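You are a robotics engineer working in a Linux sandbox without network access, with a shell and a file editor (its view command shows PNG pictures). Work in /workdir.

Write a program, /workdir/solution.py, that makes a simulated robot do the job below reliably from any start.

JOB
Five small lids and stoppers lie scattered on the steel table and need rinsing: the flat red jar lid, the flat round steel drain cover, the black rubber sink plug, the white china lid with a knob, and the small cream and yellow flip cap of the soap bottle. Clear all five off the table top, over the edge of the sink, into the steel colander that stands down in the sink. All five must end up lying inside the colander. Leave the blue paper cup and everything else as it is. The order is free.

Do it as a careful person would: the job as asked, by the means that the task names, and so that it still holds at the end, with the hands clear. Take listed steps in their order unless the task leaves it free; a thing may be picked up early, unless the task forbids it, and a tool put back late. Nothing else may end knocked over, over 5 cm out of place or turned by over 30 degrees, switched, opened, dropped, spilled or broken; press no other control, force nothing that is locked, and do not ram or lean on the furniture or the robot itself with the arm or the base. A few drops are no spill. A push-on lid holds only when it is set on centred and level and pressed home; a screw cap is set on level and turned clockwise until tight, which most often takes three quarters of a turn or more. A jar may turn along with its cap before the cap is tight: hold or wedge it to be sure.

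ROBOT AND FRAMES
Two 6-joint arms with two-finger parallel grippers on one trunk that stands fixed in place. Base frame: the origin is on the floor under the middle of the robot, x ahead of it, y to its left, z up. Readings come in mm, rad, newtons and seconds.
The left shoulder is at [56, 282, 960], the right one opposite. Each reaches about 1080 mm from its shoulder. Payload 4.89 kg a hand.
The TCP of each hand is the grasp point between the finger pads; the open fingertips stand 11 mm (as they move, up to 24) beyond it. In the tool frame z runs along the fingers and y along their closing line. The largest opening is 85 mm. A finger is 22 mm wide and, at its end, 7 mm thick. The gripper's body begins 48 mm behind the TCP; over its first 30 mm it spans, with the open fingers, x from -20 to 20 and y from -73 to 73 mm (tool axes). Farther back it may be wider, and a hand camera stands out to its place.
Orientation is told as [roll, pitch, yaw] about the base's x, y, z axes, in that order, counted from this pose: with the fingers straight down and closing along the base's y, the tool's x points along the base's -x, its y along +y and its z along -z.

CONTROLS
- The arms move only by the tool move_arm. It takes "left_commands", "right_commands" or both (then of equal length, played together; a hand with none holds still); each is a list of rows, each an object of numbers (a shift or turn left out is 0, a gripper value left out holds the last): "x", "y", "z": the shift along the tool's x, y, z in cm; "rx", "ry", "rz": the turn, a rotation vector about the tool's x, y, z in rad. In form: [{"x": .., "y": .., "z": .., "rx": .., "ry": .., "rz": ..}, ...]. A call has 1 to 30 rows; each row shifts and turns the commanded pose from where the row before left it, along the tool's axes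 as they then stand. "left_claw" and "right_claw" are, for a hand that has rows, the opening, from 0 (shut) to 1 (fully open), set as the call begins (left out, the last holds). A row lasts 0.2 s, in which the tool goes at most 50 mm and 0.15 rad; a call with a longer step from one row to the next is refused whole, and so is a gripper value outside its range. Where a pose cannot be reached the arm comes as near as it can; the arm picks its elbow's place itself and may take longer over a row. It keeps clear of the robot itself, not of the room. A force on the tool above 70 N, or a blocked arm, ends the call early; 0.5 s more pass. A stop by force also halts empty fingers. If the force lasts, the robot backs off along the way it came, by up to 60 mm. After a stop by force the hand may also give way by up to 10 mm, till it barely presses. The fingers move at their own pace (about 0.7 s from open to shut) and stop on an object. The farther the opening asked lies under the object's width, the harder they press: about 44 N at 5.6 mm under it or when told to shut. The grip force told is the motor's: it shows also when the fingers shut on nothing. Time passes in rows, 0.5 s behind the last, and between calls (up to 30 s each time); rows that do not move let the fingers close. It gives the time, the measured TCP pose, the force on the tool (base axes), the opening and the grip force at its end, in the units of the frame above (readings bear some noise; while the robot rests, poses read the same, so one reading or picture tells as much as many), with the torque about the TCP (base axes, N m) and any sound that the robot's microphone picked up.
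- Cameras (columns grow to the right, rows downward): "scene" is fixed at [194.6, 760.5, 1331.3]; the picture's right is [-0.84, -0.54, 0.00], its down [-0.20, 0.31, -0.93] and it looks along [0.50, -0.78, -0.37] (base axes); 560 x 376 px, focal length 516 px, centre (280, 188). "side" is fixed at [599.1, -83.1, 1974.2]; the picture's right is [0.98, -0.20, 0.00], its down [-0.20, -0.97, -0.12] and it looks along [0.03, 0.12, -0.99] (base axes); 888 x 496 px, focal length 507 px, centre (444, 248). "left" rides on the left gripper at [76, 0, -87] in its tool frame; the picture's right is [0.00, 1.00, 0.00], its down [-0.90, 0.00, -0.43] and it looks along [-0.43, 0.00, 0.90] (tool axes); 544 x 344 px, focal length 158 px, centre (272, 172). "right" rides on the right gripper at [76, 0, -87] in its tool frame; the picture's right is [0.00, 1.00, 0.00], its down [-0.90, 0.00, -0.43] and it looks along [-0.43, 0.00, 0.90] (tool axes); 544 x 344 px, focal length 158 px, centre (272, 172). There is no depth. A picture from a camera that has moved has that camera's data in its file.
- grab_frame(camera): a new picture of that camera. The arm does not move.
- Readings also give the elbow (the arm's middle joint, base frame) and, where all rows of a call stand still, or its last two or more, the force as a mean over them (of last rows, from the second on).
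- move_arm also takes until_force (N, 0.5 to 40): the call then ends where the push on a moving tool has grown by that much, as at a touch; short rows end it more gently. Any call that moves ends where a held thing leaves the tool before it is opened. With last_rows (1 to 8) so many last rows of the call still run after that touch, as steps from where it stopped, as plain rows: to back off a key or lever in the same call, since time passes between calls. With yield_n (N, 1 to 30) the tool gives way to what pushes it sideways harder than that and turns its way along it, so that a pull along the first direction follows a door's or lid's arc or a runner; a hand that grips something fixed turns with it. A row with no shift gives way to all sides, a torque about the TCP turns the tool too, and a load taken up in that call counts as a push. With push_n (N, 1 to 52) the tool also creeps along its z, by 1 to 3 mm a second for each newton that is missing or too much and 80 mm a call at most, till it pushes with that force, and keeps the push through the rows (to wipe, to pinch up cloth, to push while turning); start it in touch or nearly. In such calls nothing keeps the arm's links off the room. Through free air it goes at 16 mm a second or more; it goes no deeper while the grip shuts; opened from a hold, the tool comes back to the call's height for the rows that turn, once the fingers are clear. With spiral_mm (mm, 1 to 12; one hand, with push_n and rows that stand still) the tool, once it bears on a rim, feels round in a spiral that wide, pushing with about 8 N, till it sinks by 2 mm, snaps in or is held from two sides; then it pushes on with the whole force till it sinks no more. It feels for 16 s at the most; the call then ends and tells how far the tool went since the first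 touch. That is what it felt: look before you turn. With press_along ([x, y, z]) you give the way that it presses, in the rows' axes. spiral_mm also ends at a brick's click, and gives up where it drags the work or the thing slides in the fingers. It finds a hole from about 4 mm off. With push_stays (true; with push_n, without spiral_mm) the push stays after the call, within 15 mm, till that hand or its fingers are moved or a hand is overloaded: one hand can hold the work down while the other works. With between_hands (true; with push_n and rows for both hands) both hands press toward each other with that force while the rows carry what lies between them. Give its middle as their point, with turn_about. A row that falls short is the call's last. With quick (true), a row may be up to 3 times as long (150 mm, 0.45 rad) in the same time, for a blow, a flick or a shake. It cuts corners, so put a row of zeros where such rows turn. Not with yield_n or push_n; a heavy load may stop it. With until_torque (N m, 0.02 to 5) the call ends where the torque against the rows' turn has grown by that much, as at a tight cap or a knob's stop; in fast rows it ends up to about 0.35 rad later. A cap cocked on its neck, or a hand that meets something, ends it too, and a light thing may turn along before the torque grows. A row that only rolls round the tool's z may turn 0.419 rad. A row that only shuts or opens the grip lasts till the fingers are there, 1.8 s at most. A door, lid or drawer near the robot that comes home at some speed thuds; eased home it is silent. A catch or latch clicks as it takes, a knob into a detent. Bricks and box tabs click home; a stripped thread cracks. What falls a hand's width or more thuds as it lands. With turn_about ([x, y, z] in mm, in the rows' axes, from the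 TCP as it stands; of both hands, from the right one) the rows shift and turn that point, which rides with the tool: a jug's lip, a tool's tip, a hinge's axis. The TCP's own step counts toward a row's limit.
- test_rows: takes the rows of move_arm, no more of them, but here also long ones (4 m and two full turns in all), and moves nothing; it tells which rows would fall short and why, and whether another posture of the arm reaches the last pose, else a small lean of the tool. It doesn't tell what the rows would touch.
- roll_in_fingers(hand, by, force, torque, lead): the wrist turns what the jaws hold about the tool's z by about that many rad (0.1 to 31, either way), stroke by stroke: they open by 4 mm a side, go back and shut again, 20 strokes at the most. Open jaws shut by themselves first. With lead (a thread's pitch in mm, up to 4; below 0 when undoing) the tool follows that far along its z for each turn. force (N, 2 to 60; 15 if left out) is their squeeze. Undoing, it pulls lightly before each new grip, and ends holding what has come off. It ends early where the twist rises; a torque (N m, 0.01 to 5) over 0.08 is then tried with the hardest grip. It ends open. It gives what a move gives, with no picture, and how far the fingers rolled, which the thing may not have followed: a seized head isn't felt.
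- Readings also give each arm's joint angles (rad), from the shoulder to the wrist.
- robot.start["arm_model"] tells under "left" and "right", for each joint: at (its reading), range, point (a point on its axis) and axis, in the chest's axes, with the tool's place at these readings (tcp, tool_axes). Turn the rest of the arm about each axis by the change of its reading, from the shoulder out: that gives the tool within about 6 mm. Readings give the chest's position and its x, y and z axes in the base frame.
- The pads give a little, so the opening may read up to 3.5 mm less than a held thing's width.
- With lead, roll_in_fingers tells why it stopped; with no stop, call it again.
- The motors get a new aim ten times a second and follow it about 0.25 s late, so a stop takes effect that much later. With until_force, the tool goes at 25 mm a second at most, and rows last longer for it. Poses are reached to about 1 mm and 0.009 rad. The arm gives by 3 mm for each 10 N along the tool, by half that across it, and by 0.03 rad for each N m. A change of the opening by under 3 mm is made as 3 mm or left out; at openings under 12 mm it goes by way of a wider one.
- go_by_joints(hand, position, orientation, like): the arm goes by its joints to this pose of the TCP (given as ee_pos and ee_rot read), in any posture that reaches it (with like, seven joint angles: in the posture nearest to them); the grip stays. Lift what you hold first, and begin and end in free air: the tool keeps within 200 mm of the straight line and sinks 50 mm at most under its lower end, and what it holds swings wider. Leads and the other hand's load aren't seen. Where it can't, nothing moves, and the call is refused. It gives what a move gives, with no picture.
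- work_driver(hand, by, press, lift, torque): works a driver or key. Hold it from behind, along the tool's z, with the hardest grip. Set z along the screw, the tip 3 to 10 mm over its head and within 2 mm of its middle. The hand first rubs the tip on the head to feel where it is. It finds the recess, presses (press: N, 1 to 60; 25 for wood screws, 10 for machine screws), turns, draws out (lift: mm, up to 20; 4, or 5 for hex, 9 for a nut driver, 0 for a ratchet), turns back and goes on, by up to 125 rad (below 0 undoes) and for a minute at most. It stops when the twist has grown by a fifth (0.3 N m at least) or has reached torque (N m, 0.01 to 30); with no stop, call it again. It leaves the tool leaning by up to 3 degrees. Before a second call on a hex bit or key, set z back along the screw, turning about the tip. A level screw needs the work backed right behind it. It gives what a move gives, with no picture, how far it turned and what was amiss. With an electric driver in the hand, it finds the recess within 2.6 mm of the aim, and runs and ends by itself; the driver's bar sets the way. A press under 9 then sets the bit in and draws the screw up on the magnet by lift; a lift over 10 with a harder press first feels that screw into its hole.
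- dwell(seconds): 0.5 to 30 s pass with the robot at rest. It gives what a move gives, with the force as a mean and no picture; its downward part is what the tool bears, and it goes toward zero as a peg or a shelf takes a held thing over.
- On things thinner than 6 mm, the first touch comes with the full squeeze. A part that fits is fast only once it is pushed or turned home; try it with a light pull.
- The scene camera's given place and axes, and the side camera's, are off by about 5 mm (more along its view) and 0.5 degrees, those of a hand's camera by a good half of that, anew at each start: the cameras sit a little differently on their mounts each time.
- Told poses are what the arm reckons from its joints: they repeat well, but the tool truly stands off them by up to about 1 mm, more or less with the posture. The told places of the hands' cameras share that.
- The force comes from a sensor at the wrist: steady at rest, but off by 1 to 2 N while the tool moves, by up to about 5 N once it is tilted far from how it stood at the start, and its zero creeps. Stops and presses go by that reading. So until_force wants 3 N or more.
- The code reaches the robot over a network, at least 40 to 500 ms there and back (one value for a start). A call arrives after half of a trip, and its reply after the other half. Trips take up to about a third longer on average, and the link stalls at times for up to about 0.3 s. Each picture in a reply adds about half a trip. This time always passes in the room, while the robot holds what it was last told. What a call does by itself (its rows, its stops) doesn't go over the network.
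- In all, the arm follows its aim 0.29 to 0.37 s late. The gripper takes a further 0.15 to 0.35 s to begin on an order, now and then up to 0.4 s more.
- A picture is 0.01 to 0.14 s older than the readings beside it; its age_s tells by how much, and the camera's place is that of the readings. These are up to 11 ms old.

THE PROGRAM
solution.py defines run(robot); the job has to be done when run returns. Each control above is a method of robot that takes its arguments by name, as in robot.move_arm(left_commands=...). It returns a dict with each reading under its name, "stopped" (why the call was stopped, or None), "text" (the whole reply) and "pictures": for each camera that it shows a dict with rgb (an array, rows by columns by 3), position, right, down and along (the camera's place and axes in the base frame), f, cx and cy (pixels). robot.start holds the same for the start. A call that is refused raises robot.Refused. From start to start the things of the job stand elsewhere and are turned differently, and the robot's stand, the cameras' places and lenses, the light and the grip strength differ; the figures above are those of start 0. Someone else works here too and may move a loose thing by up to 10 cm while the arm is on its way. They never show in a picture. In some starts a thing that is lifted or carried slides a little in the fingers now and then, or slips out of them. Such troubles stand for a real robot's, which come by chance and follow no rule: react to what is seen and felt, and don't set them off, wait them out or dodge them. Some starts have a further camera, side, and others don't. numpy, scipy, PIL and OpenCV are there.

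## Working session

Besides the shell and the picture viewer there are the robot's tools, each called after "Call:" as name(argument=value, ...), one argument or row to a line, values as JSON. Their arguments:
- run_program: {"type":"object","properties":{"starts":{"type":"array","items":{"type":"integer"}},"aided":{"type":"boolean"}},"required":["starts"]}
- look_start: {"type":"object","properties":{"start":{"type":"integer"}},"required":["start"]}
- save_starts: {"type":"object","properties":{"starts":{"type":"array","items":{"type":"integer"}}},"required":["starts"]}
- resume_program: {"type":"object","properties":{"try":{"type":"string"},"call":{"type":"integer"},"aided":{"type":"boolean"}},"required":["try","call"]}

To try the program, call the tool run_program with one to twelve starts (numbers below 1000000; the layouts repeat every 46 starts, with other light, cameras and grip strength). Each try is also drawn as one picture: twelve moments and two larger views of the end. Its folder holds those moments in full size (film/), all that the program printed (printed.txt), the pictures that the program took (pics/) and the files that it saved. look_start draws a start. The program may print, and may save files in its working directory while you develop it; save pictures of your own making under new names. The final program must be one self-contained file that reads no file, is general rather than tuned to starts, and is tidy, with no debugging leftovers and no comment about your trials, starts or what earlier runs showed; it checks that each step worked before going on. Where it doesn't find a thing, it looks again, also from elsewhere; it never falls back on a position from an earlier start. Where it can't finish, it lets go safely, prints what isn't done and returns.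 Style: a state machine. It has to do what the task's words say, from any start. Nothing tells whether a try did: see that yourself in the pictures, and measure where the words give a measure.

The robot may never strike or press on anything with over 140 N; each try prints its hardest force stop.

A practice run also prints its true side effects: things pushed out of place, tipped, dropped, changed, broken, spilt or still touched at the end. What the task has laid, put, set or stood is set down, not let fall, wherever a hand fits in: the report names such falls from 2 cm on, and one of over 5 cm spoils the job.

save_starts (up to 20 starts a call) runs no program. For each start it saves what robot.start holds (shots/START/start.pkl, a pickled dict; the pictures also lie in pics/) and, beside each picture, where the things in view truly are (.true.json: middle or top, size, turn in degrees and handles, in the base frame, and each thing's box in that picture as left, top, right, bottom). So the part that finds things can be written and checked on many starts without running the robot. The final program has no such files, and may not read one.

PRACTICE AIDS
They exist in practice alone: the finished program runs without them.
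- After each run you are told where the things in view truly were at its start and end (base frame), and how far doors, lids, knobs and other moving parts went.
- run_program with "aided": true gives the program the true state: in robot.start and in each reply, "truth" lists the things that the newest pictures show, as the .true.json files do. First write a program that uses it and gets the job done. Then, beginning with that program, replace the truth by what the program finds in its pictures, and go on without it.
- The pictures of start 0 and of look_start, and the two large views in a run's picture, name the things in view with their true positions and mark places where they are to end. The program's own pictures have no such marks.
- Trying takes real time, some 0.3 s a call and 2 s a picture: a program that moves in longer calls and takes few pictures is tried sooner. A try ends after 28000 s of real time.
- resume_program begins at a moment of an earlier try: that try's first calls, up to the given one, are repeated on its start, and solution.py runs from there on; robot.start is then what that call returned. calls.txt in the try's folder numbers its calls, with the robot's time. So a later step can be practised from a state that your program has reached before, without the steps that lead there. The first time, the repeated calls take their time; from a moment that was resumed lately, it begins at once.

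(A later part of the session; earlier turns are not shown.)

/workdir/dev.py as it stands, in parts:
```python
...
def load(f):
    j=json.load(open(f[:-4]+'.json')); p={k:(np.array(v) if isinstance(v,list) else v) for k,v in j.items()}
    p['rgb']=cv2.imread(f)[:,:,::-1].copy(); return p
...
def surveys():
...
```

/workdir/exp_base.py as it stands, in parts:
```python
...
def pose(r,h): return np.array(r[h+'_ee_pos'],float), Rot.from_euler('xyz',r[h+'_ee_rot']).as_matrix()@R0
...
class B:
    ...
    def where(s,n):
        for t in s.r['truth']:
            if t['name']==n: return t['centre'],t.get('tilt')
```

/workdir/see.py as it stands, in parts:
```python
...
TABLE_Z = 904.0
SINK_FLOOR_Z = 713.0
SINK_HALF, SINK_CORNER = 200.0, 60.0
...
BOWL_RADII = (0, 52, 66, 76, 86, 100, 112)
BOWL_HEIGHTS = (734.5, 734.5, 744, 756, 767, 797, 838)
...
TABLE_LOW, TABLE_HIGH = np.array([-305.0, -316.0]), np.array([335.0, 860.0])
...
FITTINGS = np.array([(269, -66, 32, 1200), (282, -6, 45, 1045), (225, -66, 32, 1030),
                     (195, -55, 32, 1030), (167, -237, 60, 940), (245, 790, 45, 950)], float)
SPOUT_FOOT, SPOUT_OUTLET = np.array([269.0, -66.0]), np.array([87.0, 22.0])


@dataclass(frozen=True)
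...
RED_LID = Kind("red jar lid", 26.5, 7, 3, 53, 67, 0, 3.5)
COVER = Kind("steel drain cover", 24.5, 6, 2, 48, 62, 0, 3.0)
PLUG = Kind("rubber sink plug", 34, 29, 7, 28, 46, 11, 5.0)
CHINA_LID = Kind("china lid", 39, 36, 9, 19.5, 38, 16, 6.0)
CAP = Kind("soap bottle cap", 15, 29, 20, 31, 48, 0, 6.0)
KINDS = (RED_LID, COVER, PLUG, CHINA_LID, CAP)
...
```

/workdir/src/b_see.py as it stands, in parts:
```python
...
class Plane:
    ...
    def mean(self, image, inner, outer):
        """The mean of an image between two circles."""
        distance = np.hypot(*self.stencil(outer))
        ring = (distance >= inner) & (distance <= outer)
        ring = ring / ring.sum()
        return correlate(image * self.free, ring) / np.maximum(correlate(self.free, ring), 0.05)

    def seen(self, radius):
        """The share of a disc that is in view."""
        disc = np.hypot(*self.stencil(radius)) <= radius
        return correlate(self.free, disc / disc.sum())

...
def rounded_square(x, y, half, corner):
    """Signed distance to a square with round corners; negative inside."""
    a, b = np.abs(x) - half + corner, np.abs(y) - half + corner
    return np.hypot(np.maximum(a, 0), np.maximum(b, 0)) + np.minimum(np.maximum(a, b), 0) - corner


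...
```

```bash
cd /workdir
cat > src/c_plan.py <<'EOF'

# ---------------------------------------------------------------- the arm and the room
# A pose is (x, y, z, yaw, lean_x, lean_y): the TCP, the turn about the fingers, and the way
# the fingers lean from straight down. A ball is (x, y, z, radius).

ARM_BASE = {"left": np.array([60.0, 420.0]), "right": np.array([60.0, -420.0])}
INWARD = {"left": -1.0, "right": 1.0}
SHOULDER_Z, UPPER_ARM, FOREARM, STRETCH = 960.0, 425.0, 392.0, 812.0
WRIST_INSET, WRIST_LINK, WRIST_TO_TCP, MOST_TWIST = 134.0, 100.0, 242.0, 2.75
CAMERA, GAZE = np.array([76.0, 0.0, -87.0]), np.array([-0.2, 0.0, 0.98])
FINGERS_DOWN = np.diag([-1.0, 1.0, -1.0])
FULLY_OPEN = 85.0


def axes_of(poses):
    """The tool's axes, as columns, for one pose or many."""
    poses = np.asarray(poses, float)
    yaw, lean_x, lean_y = poses.reshape(-1, 6)[:, 3:].T
    zero = np.zeros_like(yaw)
    turn = (Rotation.from_rotvec(np.c_[lean_y, -lean_x, zero])
            * Rotation.from_rotvec(np.c_[zero, zero, yaw]))
    return (turn.as_matrix() @ FINGERS_DOWN).reshape(*poses.shape[:-1], 3, 3)


def pose_of(side, position, angles):
    """The pose for a reading, its yaw within half a turn of the arm's heading."""
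    turn = Rotation.from_euler("xyz", angles)
    fingers = turn.apply([0, 0, -1])
    lean = fingers[:2] * np.arccos(min(-fingers[2], 1)) / max(np.hypot(*fingers[:2]), 1e-9)
    yaw = (Rotation.from_rotvec([-lean[1], lean[0], 0]) * turn).as_rotvec()[2]
    heading = heading_of(side, np.array(position) - WRIST_TO_TCP * fingers)
    return np.array([*position, heading + (yaw - heading + np.pi) % (2 * np.pi) - np.pi, *lean])


def heading_of(side, wrists):
    """The direction of the upright plane that the arm bends in."""
    x, y = np.moveaxis(wrists[..., :2] - ARM_BASE[side], -1, 0)
    inset = np.arcsin(np.minimum(WRIST_INSET / np.hypot(x, y), 1))
    return np.arctan2(y, x) - INWARD[side] * inset


def shifted(poses, shift):
    poses = np.array(poses, float)
    poses[..., :3] += shift
    return poses


def tip_length(opening):
    """How far the fingertips stand beyond the TCP."""
    return np.interp(opening, (17, 29, 42, 55, 68, 85), (24.3, 23.9, 22.4, 20.2, 17.0, 11.0))


def hand_balls(opening):
    """Balls that cover the gripper and its camera, in the tool's axes."""
    half, tip = opening / 2, tip_length(opening)
    finger = np.array([(-6, half + 4, tip - 7, 6), (6, half + 4, tip - 7, 6),
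                       (0, half + 9, tip - 26, 12), (0, 0.45 * opening + 22, -25, 17),
                       (0, 52, -70, 22)])
    body = [(0, 0, -75, 30), (0, 0, -115, 43), (0, 0, -160, 43), (0, 0, -200, 45),
            (0, 0, -242, 48), (0, 0, -268, 46), (82, 0, -98, 27), (52, 0, -115, 27),
            (-42, 0, -100, 27)]
    return np.vstack([finger, finger * (1, -1, 1, 1), body])


def arm_balls(side, poses, axes):
    """Centres and radii of balls that cover wrist and forearm, and the joints' leeway in mm."""
    wrist = poses[:, :3] - WRIST_TO_TCP * axes[:, :, 2]
    heading = heading_of(side, wrist)
    ahead = np.c_[np.cos(heading), np.sin(heading), np.zeros_like(heading)]
    across = np.cross([0, 0, 1], ahead)
    link = np.cross(axes[:, :, 2], across)
    link /= np.linalg.norm(link, axis=1, keepdims=True)
    middle = wrist - WRIST_LINK * link
    inward = INWARD[side] * across
    outer = middle - WRIST_INSET * inward
    shoulder = np.append(ARM_BASE[side], SHOULDER_Z)
    reach = np.linalg.norm(outer - shoulder, axis=1)
    bend = np.clip((UPPER_ARM ** 2 + reach ** 2 - FOREARM ** 2) / (2 * UPPER_ARM * reach), -1, 1)
    rise = np.arcsin((outer[:, 2] - SHOULDER_Z) / reach) + np.arccos(bend)
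    elbow = shoulder + UPPER_ARM * (ahead * np.cos(rise)[:, None] + np.outer(np.sin(rise), [0, 0, 1]))
    centres = [middle + step * link for step in (-25, 10, 50)]
    centres += [outer + step * inward for step in (-20, 25, 70)]
    centres += [outer + 7 * inward + share * (elbow - outer) for share in np.linspace(0.1, 1, 9)]
    radii = [47] * 6 + [46] * 7 + [62] * 2
    leeway = np.c_[STRETCH - reach, reach - 220, 100 * (MOST_TWIST - np.abs(poses[:, 3] - heading))]
    return np.stack(centres, 1), np.array(radii), leeway


def bowl_height(radius):
    return np.interp(radius, BOWL_RADII, BOWL_HEIGHTS)


def colander_distances():
    """Signed distance to the colander, by mm from its axis and mm over the sink's floor."""
    radius, z = np.mgrid[0:400, 0:400] + np.array([0, SINK_FLOOR_Z])[:, None, None]
    wall = (z <= bowl_height(radius)) & (z >= bowl_height(radius - 8) - 25) & (radius <= 120)
    solid = wall | ((radius >= 112) & (radius <= 150) & (np.abs(z - 834) <= 5))
    return distance_transform_edt(~solid) - distance_transform_edt(solid)


def prism_distance(beside, above):
    """Signed distance to an upright solid, from how far a point is beside it and above it."""
    return (np.hypot(np.maximum(beside, 0), np.maximum(above, 0))
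            + np.minimum(np.maximum(beside, above), 0))


@dataclass
class Thing:
    """One of the five, where it was last seen."""
    kind: Kind
    place: np.ndarray
    base: float = TABLE_Z
    flap: np.ndarray = None  # the middle of the cap's flip lid

    def posts(self):
        kind = self.kind
        posts = [(*self.place, kind.radius, self.base + max(kind.outline, 12)),
                 (*self.place, kind.grip / 2, self.base + kind.height)]
        if self.flap is not None:
            posts.append((*self.flap, 15, self.base + kind.height))
        return posts

    def balls(self, pose):
        """Balls round the thing's foot, in the axes of a tool that holds it at this pose."""
        turns = np.linspace(0, 2 * np.pi, 8, endpoint=False)
        ring = self.place + (self.kind.radius - 3) * np.c_[np.cos(turns), np.sin(turns)]
        balls = np.c_[ring, np.full(8, self.base + 3), np.full(8, 3.0)]
        if self.flap is not None:
            balls = np.vstack([balls, (*self.flap, self.base + 24, 16)])
        return np.c_[(balls[:, :3] - pose[:3]) @ axes_of(pose), balls[:, 3]]


class Room:
    """What is known of the surroundings."""
    COLANDER = colander_distances()

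    def __init__(self, sink):
        self.sink = sink
        self.colander = self.bottle = self.cup = None
        self.things = {}    # by kind: those that are still to be cleared
        self.contents = {}  # by kind: those in the colander, placed from its middle

    def posts(self, ignore=None):
        posts = list(FITTINGS + (*self.sink, 0, 0))
        if self.cup is not None:
            posts.append((*self.cup, 48, 995))
        if self.bottle is not None:
            posts += [(*self.bottle, radius + BOTTLE_DOUBT, top)
                      for radius, top in ((52, 1010), (36, 1115), (15, 1158))]
        for kind, thing in self.things.items():
            if kind is not ignore:
                posts += thing.posts()
        return posts

    def spout(self):
        turns = np.linspace(0, np.pi, 11)
        share = np.r_[0.5 - 0.5 * np.cos(turns), 1]
        places = self.sink + SPOUT_FOOT + np.outer(share, SPOUT_OUTLET - SPOUT_FOOT)
        return np.c_[places, np.r_[1171 + 101 * np.sin(turns), 1142], np.full(12, 24)]

    def distance(self, points, ignore=None):
        """How far points are from the nearest obstacle."""
        x, y, z = np.moveaxis(points.astype("f4"), -1, 0)
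        into_sink = -rounded_square(x - self.sink[0], y - self.sink[1], SINK_HALF - 4, SINK_CORNER)
        nearest = np.minimum(prism_distance(into_sink, z - TABLE_Z), z - SINK_FLOOR_Z)
        nearest = np.minimum(nearest, self.sink[0] + TABLE_HIGH[0] - x)
        for post_x, post_y, radius, top in np.float32(self.posts(ignore)):
            beside = np.sqrt((x - post_x) ** 2 + (y - post_y) ** 2) - radius
            nearest = np.minimum(nearest, prism_distance(beside, z - top))
        for ball_x, ball_y, ball_z, radius in np.float32(self.spout()):
            apart = np.sqrt((x - ball_x) ** 2 + (y - ball_y) ** 2 + (z - ball_z) ** 2)
            nearest = np.minimum(nearest, apart - radius)
        if self.colander is not None:
            cells = np.hypot(x - self.colander[0], y - self.colander[1]), z - SINK_FLOOR_Z
            row, column = (np.clip(cell, 0, 399).astype(int) for cell in cells)
            nearest = np.minimum(nearest, self.COLANDER[row, column])
        return nearest

    def gaps(self, side, poses, balls, ignore=None):
        """For each pose, the room left round each ball of hand and arm and at each joint."""
        flat = poses.reshape(-1, 6)
        axes = axes_of(flat)
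        centres, radii, leeway = arm_balls(side, flat, axes)
        held = flat[:, None, :3] + balls[:, :3] @ axes.transpose(0, 2, 1)
        room = self.distance(np.hstack([held, centres]), ignore) - np.r_[balls[:, 3], radii]
        return np.c_[room, leeway].reshape(*poses.shape[:-1], -1)


# ---------------------------------------------------------------- planning

class NoWay(Exception):
    """No clear pose or path was found."""


def risk(gaps):
    """Cost of a run of poses: slight where they come near something, steep where they hit it."""
    cost = (np.maximum(15 - gaps, 0) / 15) ** 2 * 0.3 + np.maximum(-gaps, 0)
    return cost.sum(-1).mean(-1) + np.maximum(-gaps.min((-2, -1)), 0)


def evolve(cost, seeds, spread, rounds=10, keep=12, brood=14):
    """The cheapest candidate that is found by breeding the best seeds."""
    random = np.random.default_rng(0)
    pool, costs = seeds, cost(seeds)
    for step in range(rounds):
        best = np.argsort(costs)[:keep]
        young = np.repeat(pool[best], brood, 0)
        young = young + (random.normal(size=young.shape) * spread * 0.85 ** step
                         * (random.random(young.shape) < 0.6))
        pool, costs = np.vstack([pool[best], young]), np.r_[costs[best], cost(young)]
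    return pool[np.argmin(costs)]


def combinations(*ranges):
    return np.stack(np.meshgrid(*ranges, indexing="ij"), -1).reshape(-1, len(ranges)).astype(float)


def between(first, last, count):
    """Poses along straight moves; the new axis is the last but one."""
    share = np.linspace(0, 1, count)[:, None]
    return first[..., None, :] * (1 - share) + last[..., None, :] * share


def effort(steps):
    """Length of moves, with a radian counted as 100 mm."""
    return np.linalg.norm(steps[..., :3], axis=-1) + 100 * np.linalg.norm(steps[..., 3:], axis=-1)


def plan_path(room, side, start, goal, balls, ignore=None):
    """Corners of a clear way from one pose to another."""
    def corners_of(vias):
        ends = [np.broadcast_to(pose, (len(vias), 1, 6)) for pose in (start, goal)]
        return np.hstack([ends[0], vias.reshape(-1, 2, 6), ends[1]])

    def gaps_of(vias, count):
        corners = corners_of(vias)
        poses = between(corners[:, :-1], corners[:, 1:], count).reshape(len(vias), -1, 6)
        return room.gaps(side, poses, balls, ignore)

    def cost(vias):
        return risk(gaps_of(vias, 14)) + effort(np.diff(corners_of(vias), axis=1)).sum(1) / 1500

    def lifted(pose, z, pull):
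        back = ARM_BASE[side] - pose[:2]
        return shifted(pose, (*(pull * back / np.linalg.norm(back)), max(z - pose[2], 0)))

    given = room.gaps(side, np.array([start, goal]), balls, ignore).min(0)
    if (room.gaps(side, between(start, goal, 50), balls, ignore) >= np.minimum(given - 1, 15)).all():
        return [goal]
    seeds = np.array([np.r_[lifted(start, z, first), lifted(goal, z, second)] for z, first, second
                      in combinations((900, 980, 1020, 1070, 1140, 1230), (0, 90), (0, 90))])
    vias = seeds[np.argmin(cost(seeds))]
    if (gaps_of(vias[None], 50) < np.minimum(given - 1, 15)).any():
        vias = evolve(cost, seeds, np.tile([60, 60, 50, 0.3, 0.12, 0.12], 2), keep=8, brood=10)
        if (gaps_of(vias[None], 50) < np.minimum(given, 0) - 2).any():
            raise NoWay("no clear path")
    return [vias[:6], vias[6:], goal]


def bearing(side, place):
    return heading_of(side, np.asarray(place, float))


def plan_look(room, side, target, distance, turn=0.0):
    """A pose from which the open hand's camera sees a point, steeply if it can."""
    wanted = bearing(side, target) + turn

    def poses_of(angles):
        poses = np.c_[np.tile(target, (len(angles), 1)), angles]
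        return shifted(poses, -axes_of(poses) @ (CAMERA + distance * GAZE))

    def gaps_of(angles):
        return room.gaps(side, poses_of(angles)[:, None], hand_balls(FULLY_OPEN))

    def cost(angles):
        return (risk(gaps_of(angles) - 10) + 0.3 * (angles[:, 0] - wanted) ** 2
                + 2 * (angles[:, 1:] ** 2).sum(1))

    leans = (-0.3, 0, 0.3, 0.6)
    seeds = combinations(wanted + np.array([-0.8, 0, 0.8]), leans, leans)
    angles = evolve(cost, seeds, np.array([0.3, 0.15, 0.15]), rounds=6)[None]
    if gaps_of(angles).min() < 0:
        raise NoWay("no clear pose to look from")
    return poses_of(angles)[0]


@dataclass
class Grasp:
    side: str
    pitch: float       # the lean of the fingers, about their closing line
    hover: np.ndarray
    touch: np.ndarray
    cost: float


def pitched(positions, yaw, pitch):
    """Poses that lean about the closing line alone, so that both fingertips are level."""
    return np.c_[positions, yaw, pitch * np.cos(yaw), pitch * np.sin(yaw)]


def grasp_poses(thing, yaw, pitch):
    """Poses over a thing, and where the fingertips' lower edge will touch beside its grip."""
    kind = thing.kind
    poses = pitched(np.zeros((len(yaw), 3)), yaw, pitch)
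    axes = axes_of(poses)
    tip = tip_length(kind.gap) * axes[:, :, 2]
    aim = tip + 6 * np.clip(pitch / 0.35, -1, 1)[:, None] * axes[:, :, 0]
    poses[:, :2] = thing.place - aim[:, :2]
    poses[:, 2] = thing.base + kind.touch - tip[:, 2] + 11 * np.abs(np.sin(pitch))
    rise = kind.height - kind.touch + 22
    return shifted(poses, -rise * axes[:, :, 2] / -axes[:, 2:, 2]), poses


def plan_grasp(room, side, thing):
    """The clearest and most upright way for one hand to take a thing, or None."""
    yaw, pitch = combinations(bearing(side, thing.place) + np.linspace(-2.7, 2.7, 55),
                              np.linspace(-0.9, 0.9, 25)).T
    hover, touch = grasp_poses(thing, yaw, pitch)
    line = between(hover, shifted(touch, (0, 0, 3)), 3)
    gaps = room.gaps(side, line, hand_balls(thing.kind.gap), thing.kind)
    wide = room.gaps(side, hover[:, None], hand_balls(FULLY_OPEN), thing.kind)
    costs = (risk(gaps) + risk(wide) + 4 * pitch ** 2
             + 0.03 * (yaw - bearing(side, thing.place)) ** 2)
    clear = (gaps.min((1, 2)) > -1) & (wide.min((1, 2)) > -1)
    if thing.flap is not None:
        flap_x, flap_y = thing.flap - thing.place
        askew = np.abs(np.sin(yaw - np.arctan2(flap_y, flap_x)))
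        costs, clear = costs + 1.5 * askew ** 4, clear & (askew < 0.76)
    if not clear.any():
        return None
    best = np.argmin(np.where(clear, costs, np.inf))
    return Grasp(side, pitch[best], hover[best], touch[best], costs[best])


@dataclass
class Load:
    """A thing in a hand; the vectors are in the tool's axes."""
    kind: Kind
    pitch: float
    balls: np.ndarray
    foot: np.ndarray
    up: np.ndarray

    @classmethod
    def taken(cls, thing, pose, pitch):
        axes = axes_of(pose)
        return cls(thing.kind, pitch, thing.balls(pose),
                   (np.append(thing.place, thing.base) - pose[:3]) @ axes, axes[2])

    def placed(self, pose, base):
        """The thing as it lies when it is let go at a pose."""
        axes = axes_of(pose)
        flap = (pose[:3] + axes @ self.balls[-1, :3])[:2] if self.kind is CAP else None
        return Thing(self.kind, (pose[:3] + axes @ self.foot)[:2], base, flap)


def plan_staging(room, side, load):
    """Poses over and at a free spot of the table where the right hand can take the load."""
    x, y, twist = combinations(room.sink[0] + np.arange(-230, 60, 25),
                               room.sink[1] + np.arange(270, 560, 25), np.linspace(-2.6, 2.6, 14)).T
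    spots = np.c_[x, y, np.full_like(x, TABLE_Z)]
    poses = pitched(spots, heading_of(side, spots) + twist, np.full_like(x, load.pitch))
    poses = shifted(poses, -axes_of(poses) @ load.foot)
    line = between(shifted(poses, (0, 0, 45)), shifted(poses, (0, 0, 10)), 2)
    gaps = room.gaps(side, line, np.vstack([hand_balls(load.kind.gap), load.balls]))
    free = np.min([np.hypot(x - post[0], y - post[1]) - post[2] for post in room.posts()], 0)
    stretch = np.linalg.norm(spots[:, :2] - ARM_BASE["right"], axis=1)
    costs = (risk(gaps) + (np.maximum(load.kind.radius + 60 - free, 0) / 20) ** 2
             + (np.maximum(stretch - 780, 0) / 40) ** 2 + 0.03 * twist ** 2
             + 0.3 * (np.maximum(room.sink[1] + 340 - y, 0) / 70) ** 2
             + 0.3 * (np.maximum(room.sink[0] - 160 - x, 0) / 70) ** 2)
    best = np.argmin(costs)
    if gaps[best].min() < -1:
        raise NoWay("no free spot on the table")
    return line[best, 0], poses[best]


def plan_set_down(room, load):
    """Poses over the colander and on its floor for the right hand, with the load near level
    and beside what lies there already."""
    kind = load.kind
    hand = hand_balls(kind.gap)
    low_balls = np.vstack([hand[[0, 1, 5, 6]], load.balls])

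    def poses_of(plans):
        poses = np.c_[room.colander + plans[:, :2], np.zeros(len(plans)), plans[:, 2:5]]
        axes = axes_of(poses)
        poses = shifted(poses, -axes @ load.foot)
        low = poses[:, None, :3] + low_balls[:, :3] @ axes.transpose(0, 2, 1)
        floor = bowl_height(np.linalg.norm(low[..., :2] - room.colander, axis=2))
        poses[:, 2] += (floor + low_balls[:, 3] - low[..., 2]).max(1)
        slant = np.c_[plans[:, 5:], np.ones(len(plans))]
        return shifted(poses, slant * (ENTRY_Z - poses[:, 2:3])), poses

    def gaps_of(plans, count):
        entry, floor = poses_of(plans)
        line = between(entry, floor, count)
        gaps = room.gaps("right", line, np.vstack([low_balls, np.delete(hand, [0, 1, 5, 6], 0)]))
        gaps[:, :, :len(low_balls)] += np.linspace(0, 1, count)[:, None] ** 4 * 20
        return gaps

    def cost(plans):
        floor = poses_of(plans)[1]
        axes = axes_of(floor)
        crowding = 0
        lobes = [(plans[:, :2], kind.radius)]
        if kind is CAP:
            lobes.append(((floor[:, :3] + axes @ load.balls[-1, :3])[:, :2] - room.colander, 8))
        for other in room.contents.values():
            for x, y, radius, top in other.posts():
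                for place, size in lobes:
                    overlap = radius + size + 8 - np.linalg.norm(place - (x, y), axis=1)
                    crowding += np.clip(overlap / 25, 0, 1.5) * (top / 25) ** 2
        tilt = np.arccos(np.minimum((axes @ load.up)[:, 2], 1))
        return (2 * risk(gaps_of(plans, 7)) + crowding + 4 * tilt ** 2
                + ((np.hypot(*plans[:, :2].T) - 34) / 14) ** 2 + 2 * (plans[:, 5:] ** 2).sum(1)
                + 0.03 * (plans[:, 2] - bearing("right", room.colander)) ** 2)

    turn, twist, lean_x, lean_y = combinations(
        np.arange(8) * np.pi / 4, np.linspace(-2.4, 2.4, 7), (-0.2, 0, 0.25), (-0.45, -0.2, 0, 0.2)).T
    seeds = np.c_[34 * np.cos(turn), 34 * np.sin(turn), bearing("right", room.colander) + twist,
                  lean_x, lean_y, -0.7 * lean_x, -0.7 * lean_y]
    plan = evolve(cost, seeds, np.array([12, 12, 0.3, 0.1, 0.1, 0.12, 0.12]), rounds=14)[None]
    if gaps_of(plan, 30).min() < -3:
        raise NoWay("no clear way down into the colander")
    entry, floor = poses_of(plan)
    return entry[0], floor[0]

EOF
python3 - <<'EOF'
s=open('/workdir/src/a_head.py').read()
s=s.replace("SPOUT_FOOT, SPOUT_OUTLET = np.array([269.0, -66.0]), np.array([87.0, 22.0])","""SPOUT_FOOT, SPOUT_OUTLET = np.array([269.0, -66.0]), np.array([87.0, 22.0])
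BOTTLE_DOUBT = 24.0  # how far the clear soap bottle may be from where it is seen
ENTRY_Z = 930.0      # height of the TCP for the last look at the colander""")
open('/workdir/src/a_head.py','w').write(s)
EOF
cat src/a_head.py src/b_see.py src/c_plan.py > see.py
cat > t_plan.py <<'EOF'
from dev import *; from see import *
import time,sys
S=surveys()
N={RED_LID:'red jar lid',COVER:'steel drain cover',PLUG:'sink plug',CHINA_LID:'sugar bowl lid',CAP:'soap bottle cap'}
def room_of(s):
    T=s['truth']; r=Room(s['sink']+(5,1)); c=lambda n: np.array(T[n]['centre'][:2])
    r.colander=c('colander'); r.cup=c('paper cup')
    if 'dish soap bottle' in T: r.bottle=c('dish soap bottle')
    for k,n in N.items(): r.things[k]=Thing(k,c(n),flap=c(n)+(0,-36) if k is CAP else None)
    return r
if __name__=='__main__':
  # kinematics check
  for m in S[3]['moves'][:12:2]:
    for side in ('left','right'):
        p=pose_of(side,m[side+'_ee_pos'],m[side+'_ee_rot']); c,r,l=arm_balls(side,p[None],axes_of(p[None]))
        print(side,p.round(2),(c[0,-1]-m[side+'_elbow']).round(),l.round(),m[side+'_joint angles'][-1])
  for i,s in S.items():
    r=room_of(s); out=''; t0=time.time()
    for k in KINDS:
        t=r.things[k]; g={h:plan_grasp(r,h,t) for h in ('right','left')}
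        out+=' | '+' '.join('%s%5.2f c%.1f'%(h[0],x.pitch,x.cost) if x else h[0]+' --       ' for h,x in g.items())
    print('%2d'%i,out,'%.1f'%(time.time()-t0))
EOF
python3 t_plan.py
```

```text
left [ 563.1  332.6 1121.8    0.     0.     0. ] [ 0.  0. -0.] [[249. 343. 266.]] -0.094
right [ 458.7 -120.8 1220.4    0.     0.     0. ] [-0. -0. -0.] [[183. 409. 238.]] 0.372
left [ 563.2  332.6 1121.8    0.     0.     0. ] [ 0.  0. -0.] [[249. 343. 266.]] -0.094
right [ 680.1 -280.2 1219.5   -0.    -0.     0. ] [ 0.  0. -0.] [[ 88. 504. 274.]] 0.009
left [ 563.1  333.1 1121.8    0.     0.     0. ] [-0.  0. -0.] [[249. 343. 266.]] -0.094
right [ 7.1970e+02 -1.0000e+02  1.2002e+03 -6.0000e-01  1.6000e-01 -1.2000e-01] [ 0. -0.  0.] [[ 53. 539. 183.]] 0.911
left [ 563.2  332.6 1121.7    0.     0.     0. ] [ 0.  0. -0.] [[249. 343. 266.]] -0.094
right [ 559.8 -200.3 1220.3    0.     0.     0. ] [ 1.  0. -0.] [[152. 440. 259.]] 0.164
left [ 599.5  400.7 1149.9    0.     0.    -0. ] [-0. -0. -0.] [[207. 385. 253.]] -0.216
right [ 560.1 -199.9 1220.3    0.     0.     0. ] [-0.  1. -0.] [[151. 441. 259.]] 0.164
left [8.396e+02 1.206e+02 1.150e+03 0.000e+00 3.000e-01 0.000e+00] [-0. -0. -0.] [[ 43. 549. 252.]] 0.216
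right [ 560.  -200.1 1220.2    0.     0.     0. ] [-1.  1. -0.] [[152. 440. 259.]] 0.164
 1  | r 0.07 c0.2 l 0.07 c0.2 | r --        l 0.37 c0.7 | r 0.30 c0.4 l-0.00 c0.0 | r-0.00 c0.0 l-0.00 c0.0 | r 0.67 c2.2 l 0.37 c0.8 1.2
 2  | r 0.07 c0.2 l 0.07 c0.2 | r 0.45 c0.9 l-0.08 c0.2 | r 0.30 c0.4 l-0.00 c0.0 | r 0.22 c0.2 l-0.00 c0.0 | r 0.30 c0.5 l 0.07 c0.2 1.3
 3  | r 0.07 c0.2 l 0.07 c0.2 | r 0.60 c1.6 l 0.07 c0.2 | r --        l 0.53 c1.1 | r 0.30 c0.5 l-0.00 c0.0 | r 0.45 c1.4 l 0.37 c0.8 1.3
 4  | r 0.07 c0.2 l 0.07 c0.2 | r 0.53 c1.2 l 0.07 c0.2 | r 0.15 c0.1 l-0.00 c0.0 | r --        l-0.00 c0.0 | r 0.60 c2.0 l 0.37 c0.8 1.2
 5  | r 0.07 c0.2 l 0.07 c0.2 | r 0.07 c0.2 l 0.07 c0.2 | r --        l 0.22 c0.3 | r --        l-0.00 c0.0 | r 0.37 c0.7 l 0.07 c0.2 1.2
 6  | r 0.07 c0.2 l 0.07 c0.2 | r 0.07 c0.2 l 0.07 c0.2 | r 0.53 c1.1 l-0.00 c0.0 | r-0.00 c0.0 l-0.00 c0.0 | r 0.07 c0.2 l 0.07 c0.2 1.2
 7  | r 0.07 c0.2 l 0.07 c0.2 | r 0.07 c0.2 l 0.07 c0.2 | r-0.00 c0.0 l-0.00 c0.0 | r-0.00 c0.0 l-0.00 c0.0 | r 0.07 c0.2 l 0.07 c0.2 1.2
 8  | r 0.07 c0.2 l 0.07 c0.2 | r 0.07 c0.2 l 0.07 c0.2 | r 0.37 c0.6 l-0.00 c0.0 | r 0.45 c0.9 l-0.00 c0.0 | r 0.30 c0.8 l 0.30 c0.6 1.3
 9  | r 0.07 c0.2 l 0.07 c0.2 | r 0.07 c0.2 l 0.07 c0.2 | r --        l 0.15 c0.1 | r-0.00 c0.0 l-0.00 c0.0 | r 0.30 c0.5 l 0.07 c0.2 1.3
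10  | r 0.07 c0.2 l 0.07 c0.2 | r 0.07 c0.2 l 0.07 c0.2 | r 0.15 c0.1 l-0.00 c0.0 | r 0.37 c0.6 l-0.00 c0.0 | r 0.22 c0.4 l 0.07 c0.3 1.3
11  | r 0.07 c0.2 l 0.07 c0.2 | r 0.37 c0.9 l 0.53 c1.2 | r-0.00 c0.0 l-0.00 c0.0 | r 0.37 c0.6 l-0.00 c0.0 | r 0.22 c0.4 l 0.22 c0.4 1.0
12  | r 0.07 c0.2 l 0.07 c0.2 | r 0.07 c0.2 l 0.07 c0.2 | r 0.67 c1.9 l-0.00 c0.0 | r-0.00 c0.0 l-0.00 c0.0 | r 0.15 c0.3 l 0.07 c0.2 0.8
13  | r 0.07 c0.2 l 0.07 c0.2 | r 0.60 c1.6 l 0.15 c0.2 | r 0.15 c0.1 l-0.00 c0.0 | r-0.00 c0.0 l-0.00 c0.0 | r 0.22 c0.4 l 0.07 c0.2 0.8
14  | r 0.07 c0.2 l 0.07 c0.2 | r 0.37 c0.7 l 0.07 c0.2 | r 0.22 c0.3 l-0.00 c0.0 | r 0.07 c0.0 l-0.00 c0.0 | r 0.07 c0.2 l 0.07 c0.2 0.8
15  | r 0.07 c0.2 l 0.07 c0.2 | r 0.07 c0.2 l 0.07 c0.2 | r 0.75 c2.3 l-0.00 c0.0 | r-0.00 c0.0 l-0.00 c0.0 | r 0.07 c0.2 l 0.07 c0.2 0.8
16  | r 0.07 c0.2 l 0.07 c0.2 | r 0.67 c1.9 l 0.30 c0.5 | r-0.00 c0.0 l 0.30 c0.4 | r-0.00 c0.0 l-0.00 c0.0 | r 0.37 c1.0 l 0.45 c1.0 0.8
17  | r 0.07 c0.2 l 0.07 c0.2 | r 0.07 c0.2 l 0.07 c0.2 | r 0.15 c0.1 l 0.22 c0.3 | r-0.00 c0.0 l-0.00 c0.0 | r 0.45 c1.2 l 0.37 c0.8 1.0
18  | r 0.07 c0.2 l 0.07 c0.2 | r 0.07 c0.2 l 0.07 c0.2 | r-0.00 c0.0 l-0.00 c0.0 | r 0.22 c0.2 l-0.00 c0.0 | r 0.07 c0.2 l 0.07 c0.2 0.8
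19  | r 0.07 c0.2 l 0.07 c0.2 | r 0.07 c0.2 l 0.07 c0.2 | r-0.00 c0.0 l-0.00 c0.0 | r 0.75 c2.3 l-0.00 c0.0 | r 0.22 c0.4 l 0.07 c0.2 0.8
20  | r 0.07 c0.2 l 0.07 c0.2 | r 0.60 c1.5 l 0.07 c0.2 | r --        l 0.30 c0.4 | r 0.15 c0.1 l-0.00 c0.0 | r 0.67 c2.2 l 0.67 c2.2 0.8
21  | r 0.07 c0.2 l 0.07 c0.2 | r 0.60 c1.6 l 0.07 c0.2 | r --        l 0.37 c0.6 | r 0.45 c0.9 l-0.00 c0.0 | r 0.53 c1.4 l 0.22 c0.4 0.8
22  | r 0.07 c0.2 l 0.07 c0.2 | r 0.07 c0.2 l 0.07 c0.2 | r-0.00 c0.0 l-0.00 c0.0 | r 0.22 c0.2 l-0.00 c0.0 | r 0.07 c0.2 l 0.07 c0.2 0.8
23  | r-0.08 c0.2 l 0.07 c0.2 | r 0.07 c0.2 l 0.07 c0.2 | r 0.30 c0.4 l-0.00 c0.0 | r 0.15 c0.1 l-0.00 c0.0 | r 0.07 c0.2 l 0.07 c0.2 0.8
24  | r 0.07 c0.2 l 0.07 c0.2 | r 0.07 c0.2 l 0.07 c0.2 | r-0.00 c0.0 l-0.00 c0.0 | r-0.00 c0.0 l-0.00 c0.0 | r 0.07 c0.2 l 0.07 c0.2 0.8
25  | r 0.07 c0.2 l 0.07 c0.2 | r 0.45 c0.9 l 0.15 c0.3 | r 0.22 c0.3 l-0.00 c0.0 | r 0.45 c0.9 l-0.00 c0.0 | r 0.22 c0.4 l 0.07 c0.2 0.8
26  | r 0.07 c0.2 l 0.07 c0.2 | r 0.30 c0.6 l 0.15 c0.2 | r --        l 0.07 c0.0 | r 0.53 c1.1 l-0.00 c0.0 | r 0.30 c0.6 l 0.07 c0.2 0.8
27  | r 0.07 c0.2 l 0.07 c0.2 | r 0.15 c0.3 l 0.07 c0.2 | r-0.00 c0.0 l-0.00 c0.0 | r 0.53 c1.1 l-0.00 c0.0 | r 0.07 c0.2 l 0.07 c0.2 0.9
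28  | r 0.07 c0.2 l 0.07 c0.2 | r 0.07 c0.2 l 0.07 c0.2 | r 0.45 c0.8 l-0.00 c0.0 | r 0.37 c0.6 l-0.00 c0.0 | r 0.37 c0.8 l 0.22 c0.4 1.0
29  | r 0.07 c0.2 l 0.07 c0.2 | r 0.07 c0.2 l 0.07 c0.2 | r 0.67 c1.8 l 0.22 c0.2 | r 0.67 c1.9 l-0.00 c0.0 | r 0.22 c0.4 l 0.07 c0.2 1.1
46  | r 0.07 c0.2 l 0.07 c0.2 | r 0.45 c1.1 l 0.07 c0.2 | r 0.15 c0.1 l-0.00 c0.0 | r 0.22 c0.2 l-0.00 c0.0 | r 0.30 c0.7 l 0.15 c0.3 1.1
```

```bash
cd /workdir && cat > t_plan2.py <<'EOF'
from t_plan import *
ids=[int(a) for a in sys.argv[1:]] or list(S)
for i in ids:
    s=S[i]; r=room_of(s); out=''; t0=time.time()
    for k in KINDS:
      try:
        t=r.things.pop(k); g=plan_grasp(r,'right',t); tag='  '
        if g is None or abs(g.pitch)>.31:
            g=plan_grasp(r,'left',t); load=Load.taken(t,g.touch,g.pitch); over,at=plan_staging(r,'left',load)
            plan_path(r,'left',g.hover,over,np.vstack([hand_balls(k.grip),load.balls]))
            t=load.placed(at,TABLE_Z); g=plan_grasp(r,'right',t); tag='* '
        load=Load.taken(t,g.touch,g.pitch); e,f=plan_set_down(r,load)
        balls=np.vstack([hand_balls(k.grip),load.balls])
        p=plan_path(r,'right',g.hover,e,balls); 
        m=min(r.gaps('right',between(a,b,40),balls)[:,:-3].min() for a,b in zip([g.hover]+p,p))
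        m2=r.gaps('right',between(e,f,40),hand_balls(k.gap))[:,10:-3].min()
        c=load.placed(shifted(f,(*-r.colander,0)),0); r.contents[k]=c
        tilt=np.arccos(min(1,(axes_of(f)@load.up)[2]))
        out+='|%s%3.0f,%3.0f t%.2f g%2.0f/%2.0f n%d'%(tag,*c.place,tilt,m,m2,len(p))
      except NoWay as ex: out+='| %s'%ex
    print('%2d'%i,out,'%.0fs'%(time.time()-t0),flush=True)
EOF
export OMP_NUM_THREADS=1 OPENBLAS_NUM_THREADS=1; (python3 t_plan2.py 1 2 3 4 5 6 7 8 9 10 11 12 13 14 15 > tmp/p1.txt 2>&1 & python3 t_plan2.py 16 17 18 19 20 21 22 23 24 25 26 27 28 29 46 > tmp/p2.txt 2>&1; wait); cat tmp/p1.txt tmp/p2.txt
```

```text
 1 |   34,  2 t0.12 g12/13 n3|* -19, 29 t0.05 g14/14 n3|  -11,-35 t0.05 g12/11 n3|  -25, 26 t0.01 g16/15 n3|*  25,-24 t0.24 g13/ 5 n1 10s
 2 |   28, 18 t0.04 g13/14 n3|*   2,-34 t0.01 g15/14 n1|  -26, 25 t0.12 g26/11 n3|   -5,-36 t0.03 g34/14 n3|   36, -1 t0.07 g26/ 9 n1 5s
 3 |   29, 16 t0.18 g12/11 n3|*  -4,-34 t0.15 g16/11 n1|* -33, 18 t0.08 g11/ 8 n3|   31, 19 t0.06 g10/10 n3|*  16,-32 t0.29 g13/ 5 n1 7s
 4 |   32, -8 t0.09 g12/12 n3|* -10, 33 t0.03 g15/15 n3|  -18,-31 t0.04 g15/14 n3|* -18, 31 t0.01 g16/17 n3|*  33, 14 t0.07 g13/11 n1 8s
 5 |   33, -5 t0.28 g12/ 7 n3|  -28,-16 t0.39 g16/ 4 n1|*  -1, 37 t0.12 g15/10 n1|*  33,-14 t0.24 g15/ 5 n3|* -32, 16 t0.26 g21/ 4 n1 7s
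 6 |   34, -7 t0.24 g12/ 8 n3|  -28,-16 t0.35 g19/ 5 n1|*   1, 36 t0.08 g15/10 n1|  -34,-15 t0.27 g15/ 4 n3|   27,-21 t0.33 g14/ 7 n3 7s
 7 |   33, -3 t0.15 g11/ 8 n3|  -13, 33 t0.06 g19/ 9 n1|  -34,-13 t0.19 g15/ 5 n3|   34,-10 t0.19 g11/10 n3|   -4,-35 t0.30 g13/ 7 n3 8s
 8 |   16, 30 t0.12 g15/10 n3|   19,-28 t0.23 g16/ 8 n1|* -35, 10 t0.13 g15/ 7 n1|*  23, 27 t0.11 g11/12 n3|    0,-36 t0.17 g 9/ 5 n3 7s
 9 |   32, 16 t0.17 g13/ 5 n3|  -27, 22 t0.24 g17/ 6 n1|*  35,  1 t0.16 g16/ 8 n1|  -35,  9 t0.19 g12/ 6 n3|   14,-33 t0.24 g20/ 8 n1 6s
10 |   34,  1 t0.14 g 8/11 n3|  -18, 29 t0.07 g17/13 n1|  -14,-33 t0.03 g12/12 n3|* -24, 27 t0.03 g12/15 n3|   34, -3 t0.11 g12/ 6 n1 7s
11 |   34,  3 t0.05 g14/13 n3|* -13,-32 t0.02 g16/15 n1|  -24, 27 t0.02 g17/11 n3|* -14,-33 t0.02 g12/16 n3|   15, 32 t0.03 g16/16 n1 8s
12 |   33,  8 t0.13 g14/ 9 n3|  -24, 25 t0.17 g12/ 8 n3|*  35, -4 t0.13 g13/ 9 n3|  -34, 12 t0.14 g 9/ 9 n3|    7,-34 t0.27 g19/ 8 n1 7s
13 |   26,-21 t0.08 g15/12 n3|*   4, 33 t0.17 g13/10 n3|  -30,-21 t0.14 g24/ 5 n3|   31,-17 t0.06 g18/13 n3|  -31, 17 t0.34 g13/ 4 n3 7s
14 |   34, -0 t0.02 g15/17 n3|* -16, 31 t0.04 g15/16 n1|  -14,-33 t0.03 g15/12 n3|  -23, 28 t0.01 g37/15 n3|   22,-25 t0.19 g28/ 5 n1 6s
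15 |   33,  1 t0.14 g12/12 n3|  -20,-27 t0.07 g15/13 n1|* -23, 29 t0.04 g11/ 9 n3|  -18,-32 t0.11 g17/12 n3|   14, 33 t0.22 g14/ 1 n1 6s
16 |   33, -4 t0.11 g13/13 n3|* -15, 30 t0.05 g15/15 n3|  -25,-26 t0.01 g 9/10 n3|   34,-10 t0.16 g14/12 n3|*   3, 35 t0.05 g15/13 n1 11s
17 |   11, 32 t0.11 g15/10 n3|   23,-25 t0.23 g13/ 9 n1|  -37,  4 t0.16 g20/ 1 n1|   18, 31 t0.08 g16/13 n3|*  34,-11 t0.19 g14/11 n1 6s
18 |   32, -6 t0.40 g11/ 3 n3|  -31,-13 t0.42 g14/ 1 n1|   -4, 37 t0.19 g14/ 8 n3|   35,-10 t0.26 g11/ 4 n3|  -10,-33 t0.53 g14/ 0 n1 6s
19 |   31, 15 t0.13 g15/ 9 n3|  -28, 20 t0.18 g19/ 9 n1|    7,-35 t0.25 g12/ 5 n3|* -30, 20 t0.09 g10/10 n3|   33, -9 t0.16 g28/ 9 n1 7s
20 |   33, -0 t0.14 g14/11 n3|* -17, 30 t0.05 g16/15 n1|* -28,-22 t0.10 g16/10 n1|   36, -4 t0.06 g14/13 n3|*   6,-35 t0.28 g16/ 9 n1 7s
21 |   34,  5 t0.04 g14/13 n3|* -20, 28 t0.04 g15/20 n1|* -18,-31 t0.10 g16/11 n1|* -20, 30 t0.01 g17/21 n3|*  19,-29 t0.05 g16/13 n1 7s
22 |   32,  9 t0.06 g14/13 n3|   -9,-33 t0.01 g12/14 n1|  -28, 24 t0.02 g17/11 n3|   33, 14 t0.00 g10/23 n3|  -13,-31 t0.11 g17/ 5 n1 7s
23 |   28, 20 t0.04 g10/10 n3|    3,-34 t0.02 g16/18 n1|  -28, 23 t0.07 g12/11 n3|   -5,-36 t0.02 g18/15 n3|   32, 13 t0.12 g18/ 9 n1 6s
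24 |   18, 29 t0.22 g13/ 9 n3|    0,-33 t0.24 g21/ 8 n1|  -35, 10 t0.07 g24/ 8 n1|   24, 27 t0.20 g13/ 9 n3|  -20,-27 t0.28 g17/ 2 n1 6s
25 |   22,-26 t0.76 g19/ 0 n3|*  21,-24 t0.74 g18/ 0 n3|  -19, 35 t0.58 g21/ 0 n3|*  37, 18 t0.50 g25/ 0 n3|  -49, 15 t0.37 g21/ 0 n1 5s
26 |   28,-19 t0.28 g14/ 5 n3|  -30,-19 t0.10 g 6/ 1 n1|*   3, 37 t0.10 g14/10 n3|* -36,-11 t0.26 g13/ 4 n3|   27,-20 t0.19 g14/ 4 n3 8s
27 |    8, 33 t0.08 g15/11 n3|   24,-24 t0.15 g11/10 n3|  -37, -3 t0.08 g15/10 n3|*  12, 35 t0.04 g 9/13 n3|  -13,-32 t0.28 g29/ 6 n1 8s
28 |   33,  8 t0.02 g16/19 n1|   -9,-33 t0.02 g21/22 n1|* -27, 24 t0.03 g15/12 n3|*  33, 13 t0.01 g13/15 n3|*   8,-35 t0.01 g30/25 n1 6s
29 |    9,-69 t0.25 g12/ 2 n3|   57,-44 t0.54 g12/ 7 n3|* -24,-33 t0.38 g22/ 0 n3|*  32,-22 t0.48 g17/ 1 n3|  -17, 48 t0.43 g23/ 1 n1 6s
46 |   33, -4 t0.10 g13/13 n3|* -14, 32 t0.05 g14/13 n3|  -19,-31 t0.02 g15/15 n3|   36, -3 t0.03 g14/14 n3|  -34,  3 t0.25 g10/ 1 n3 7s
```

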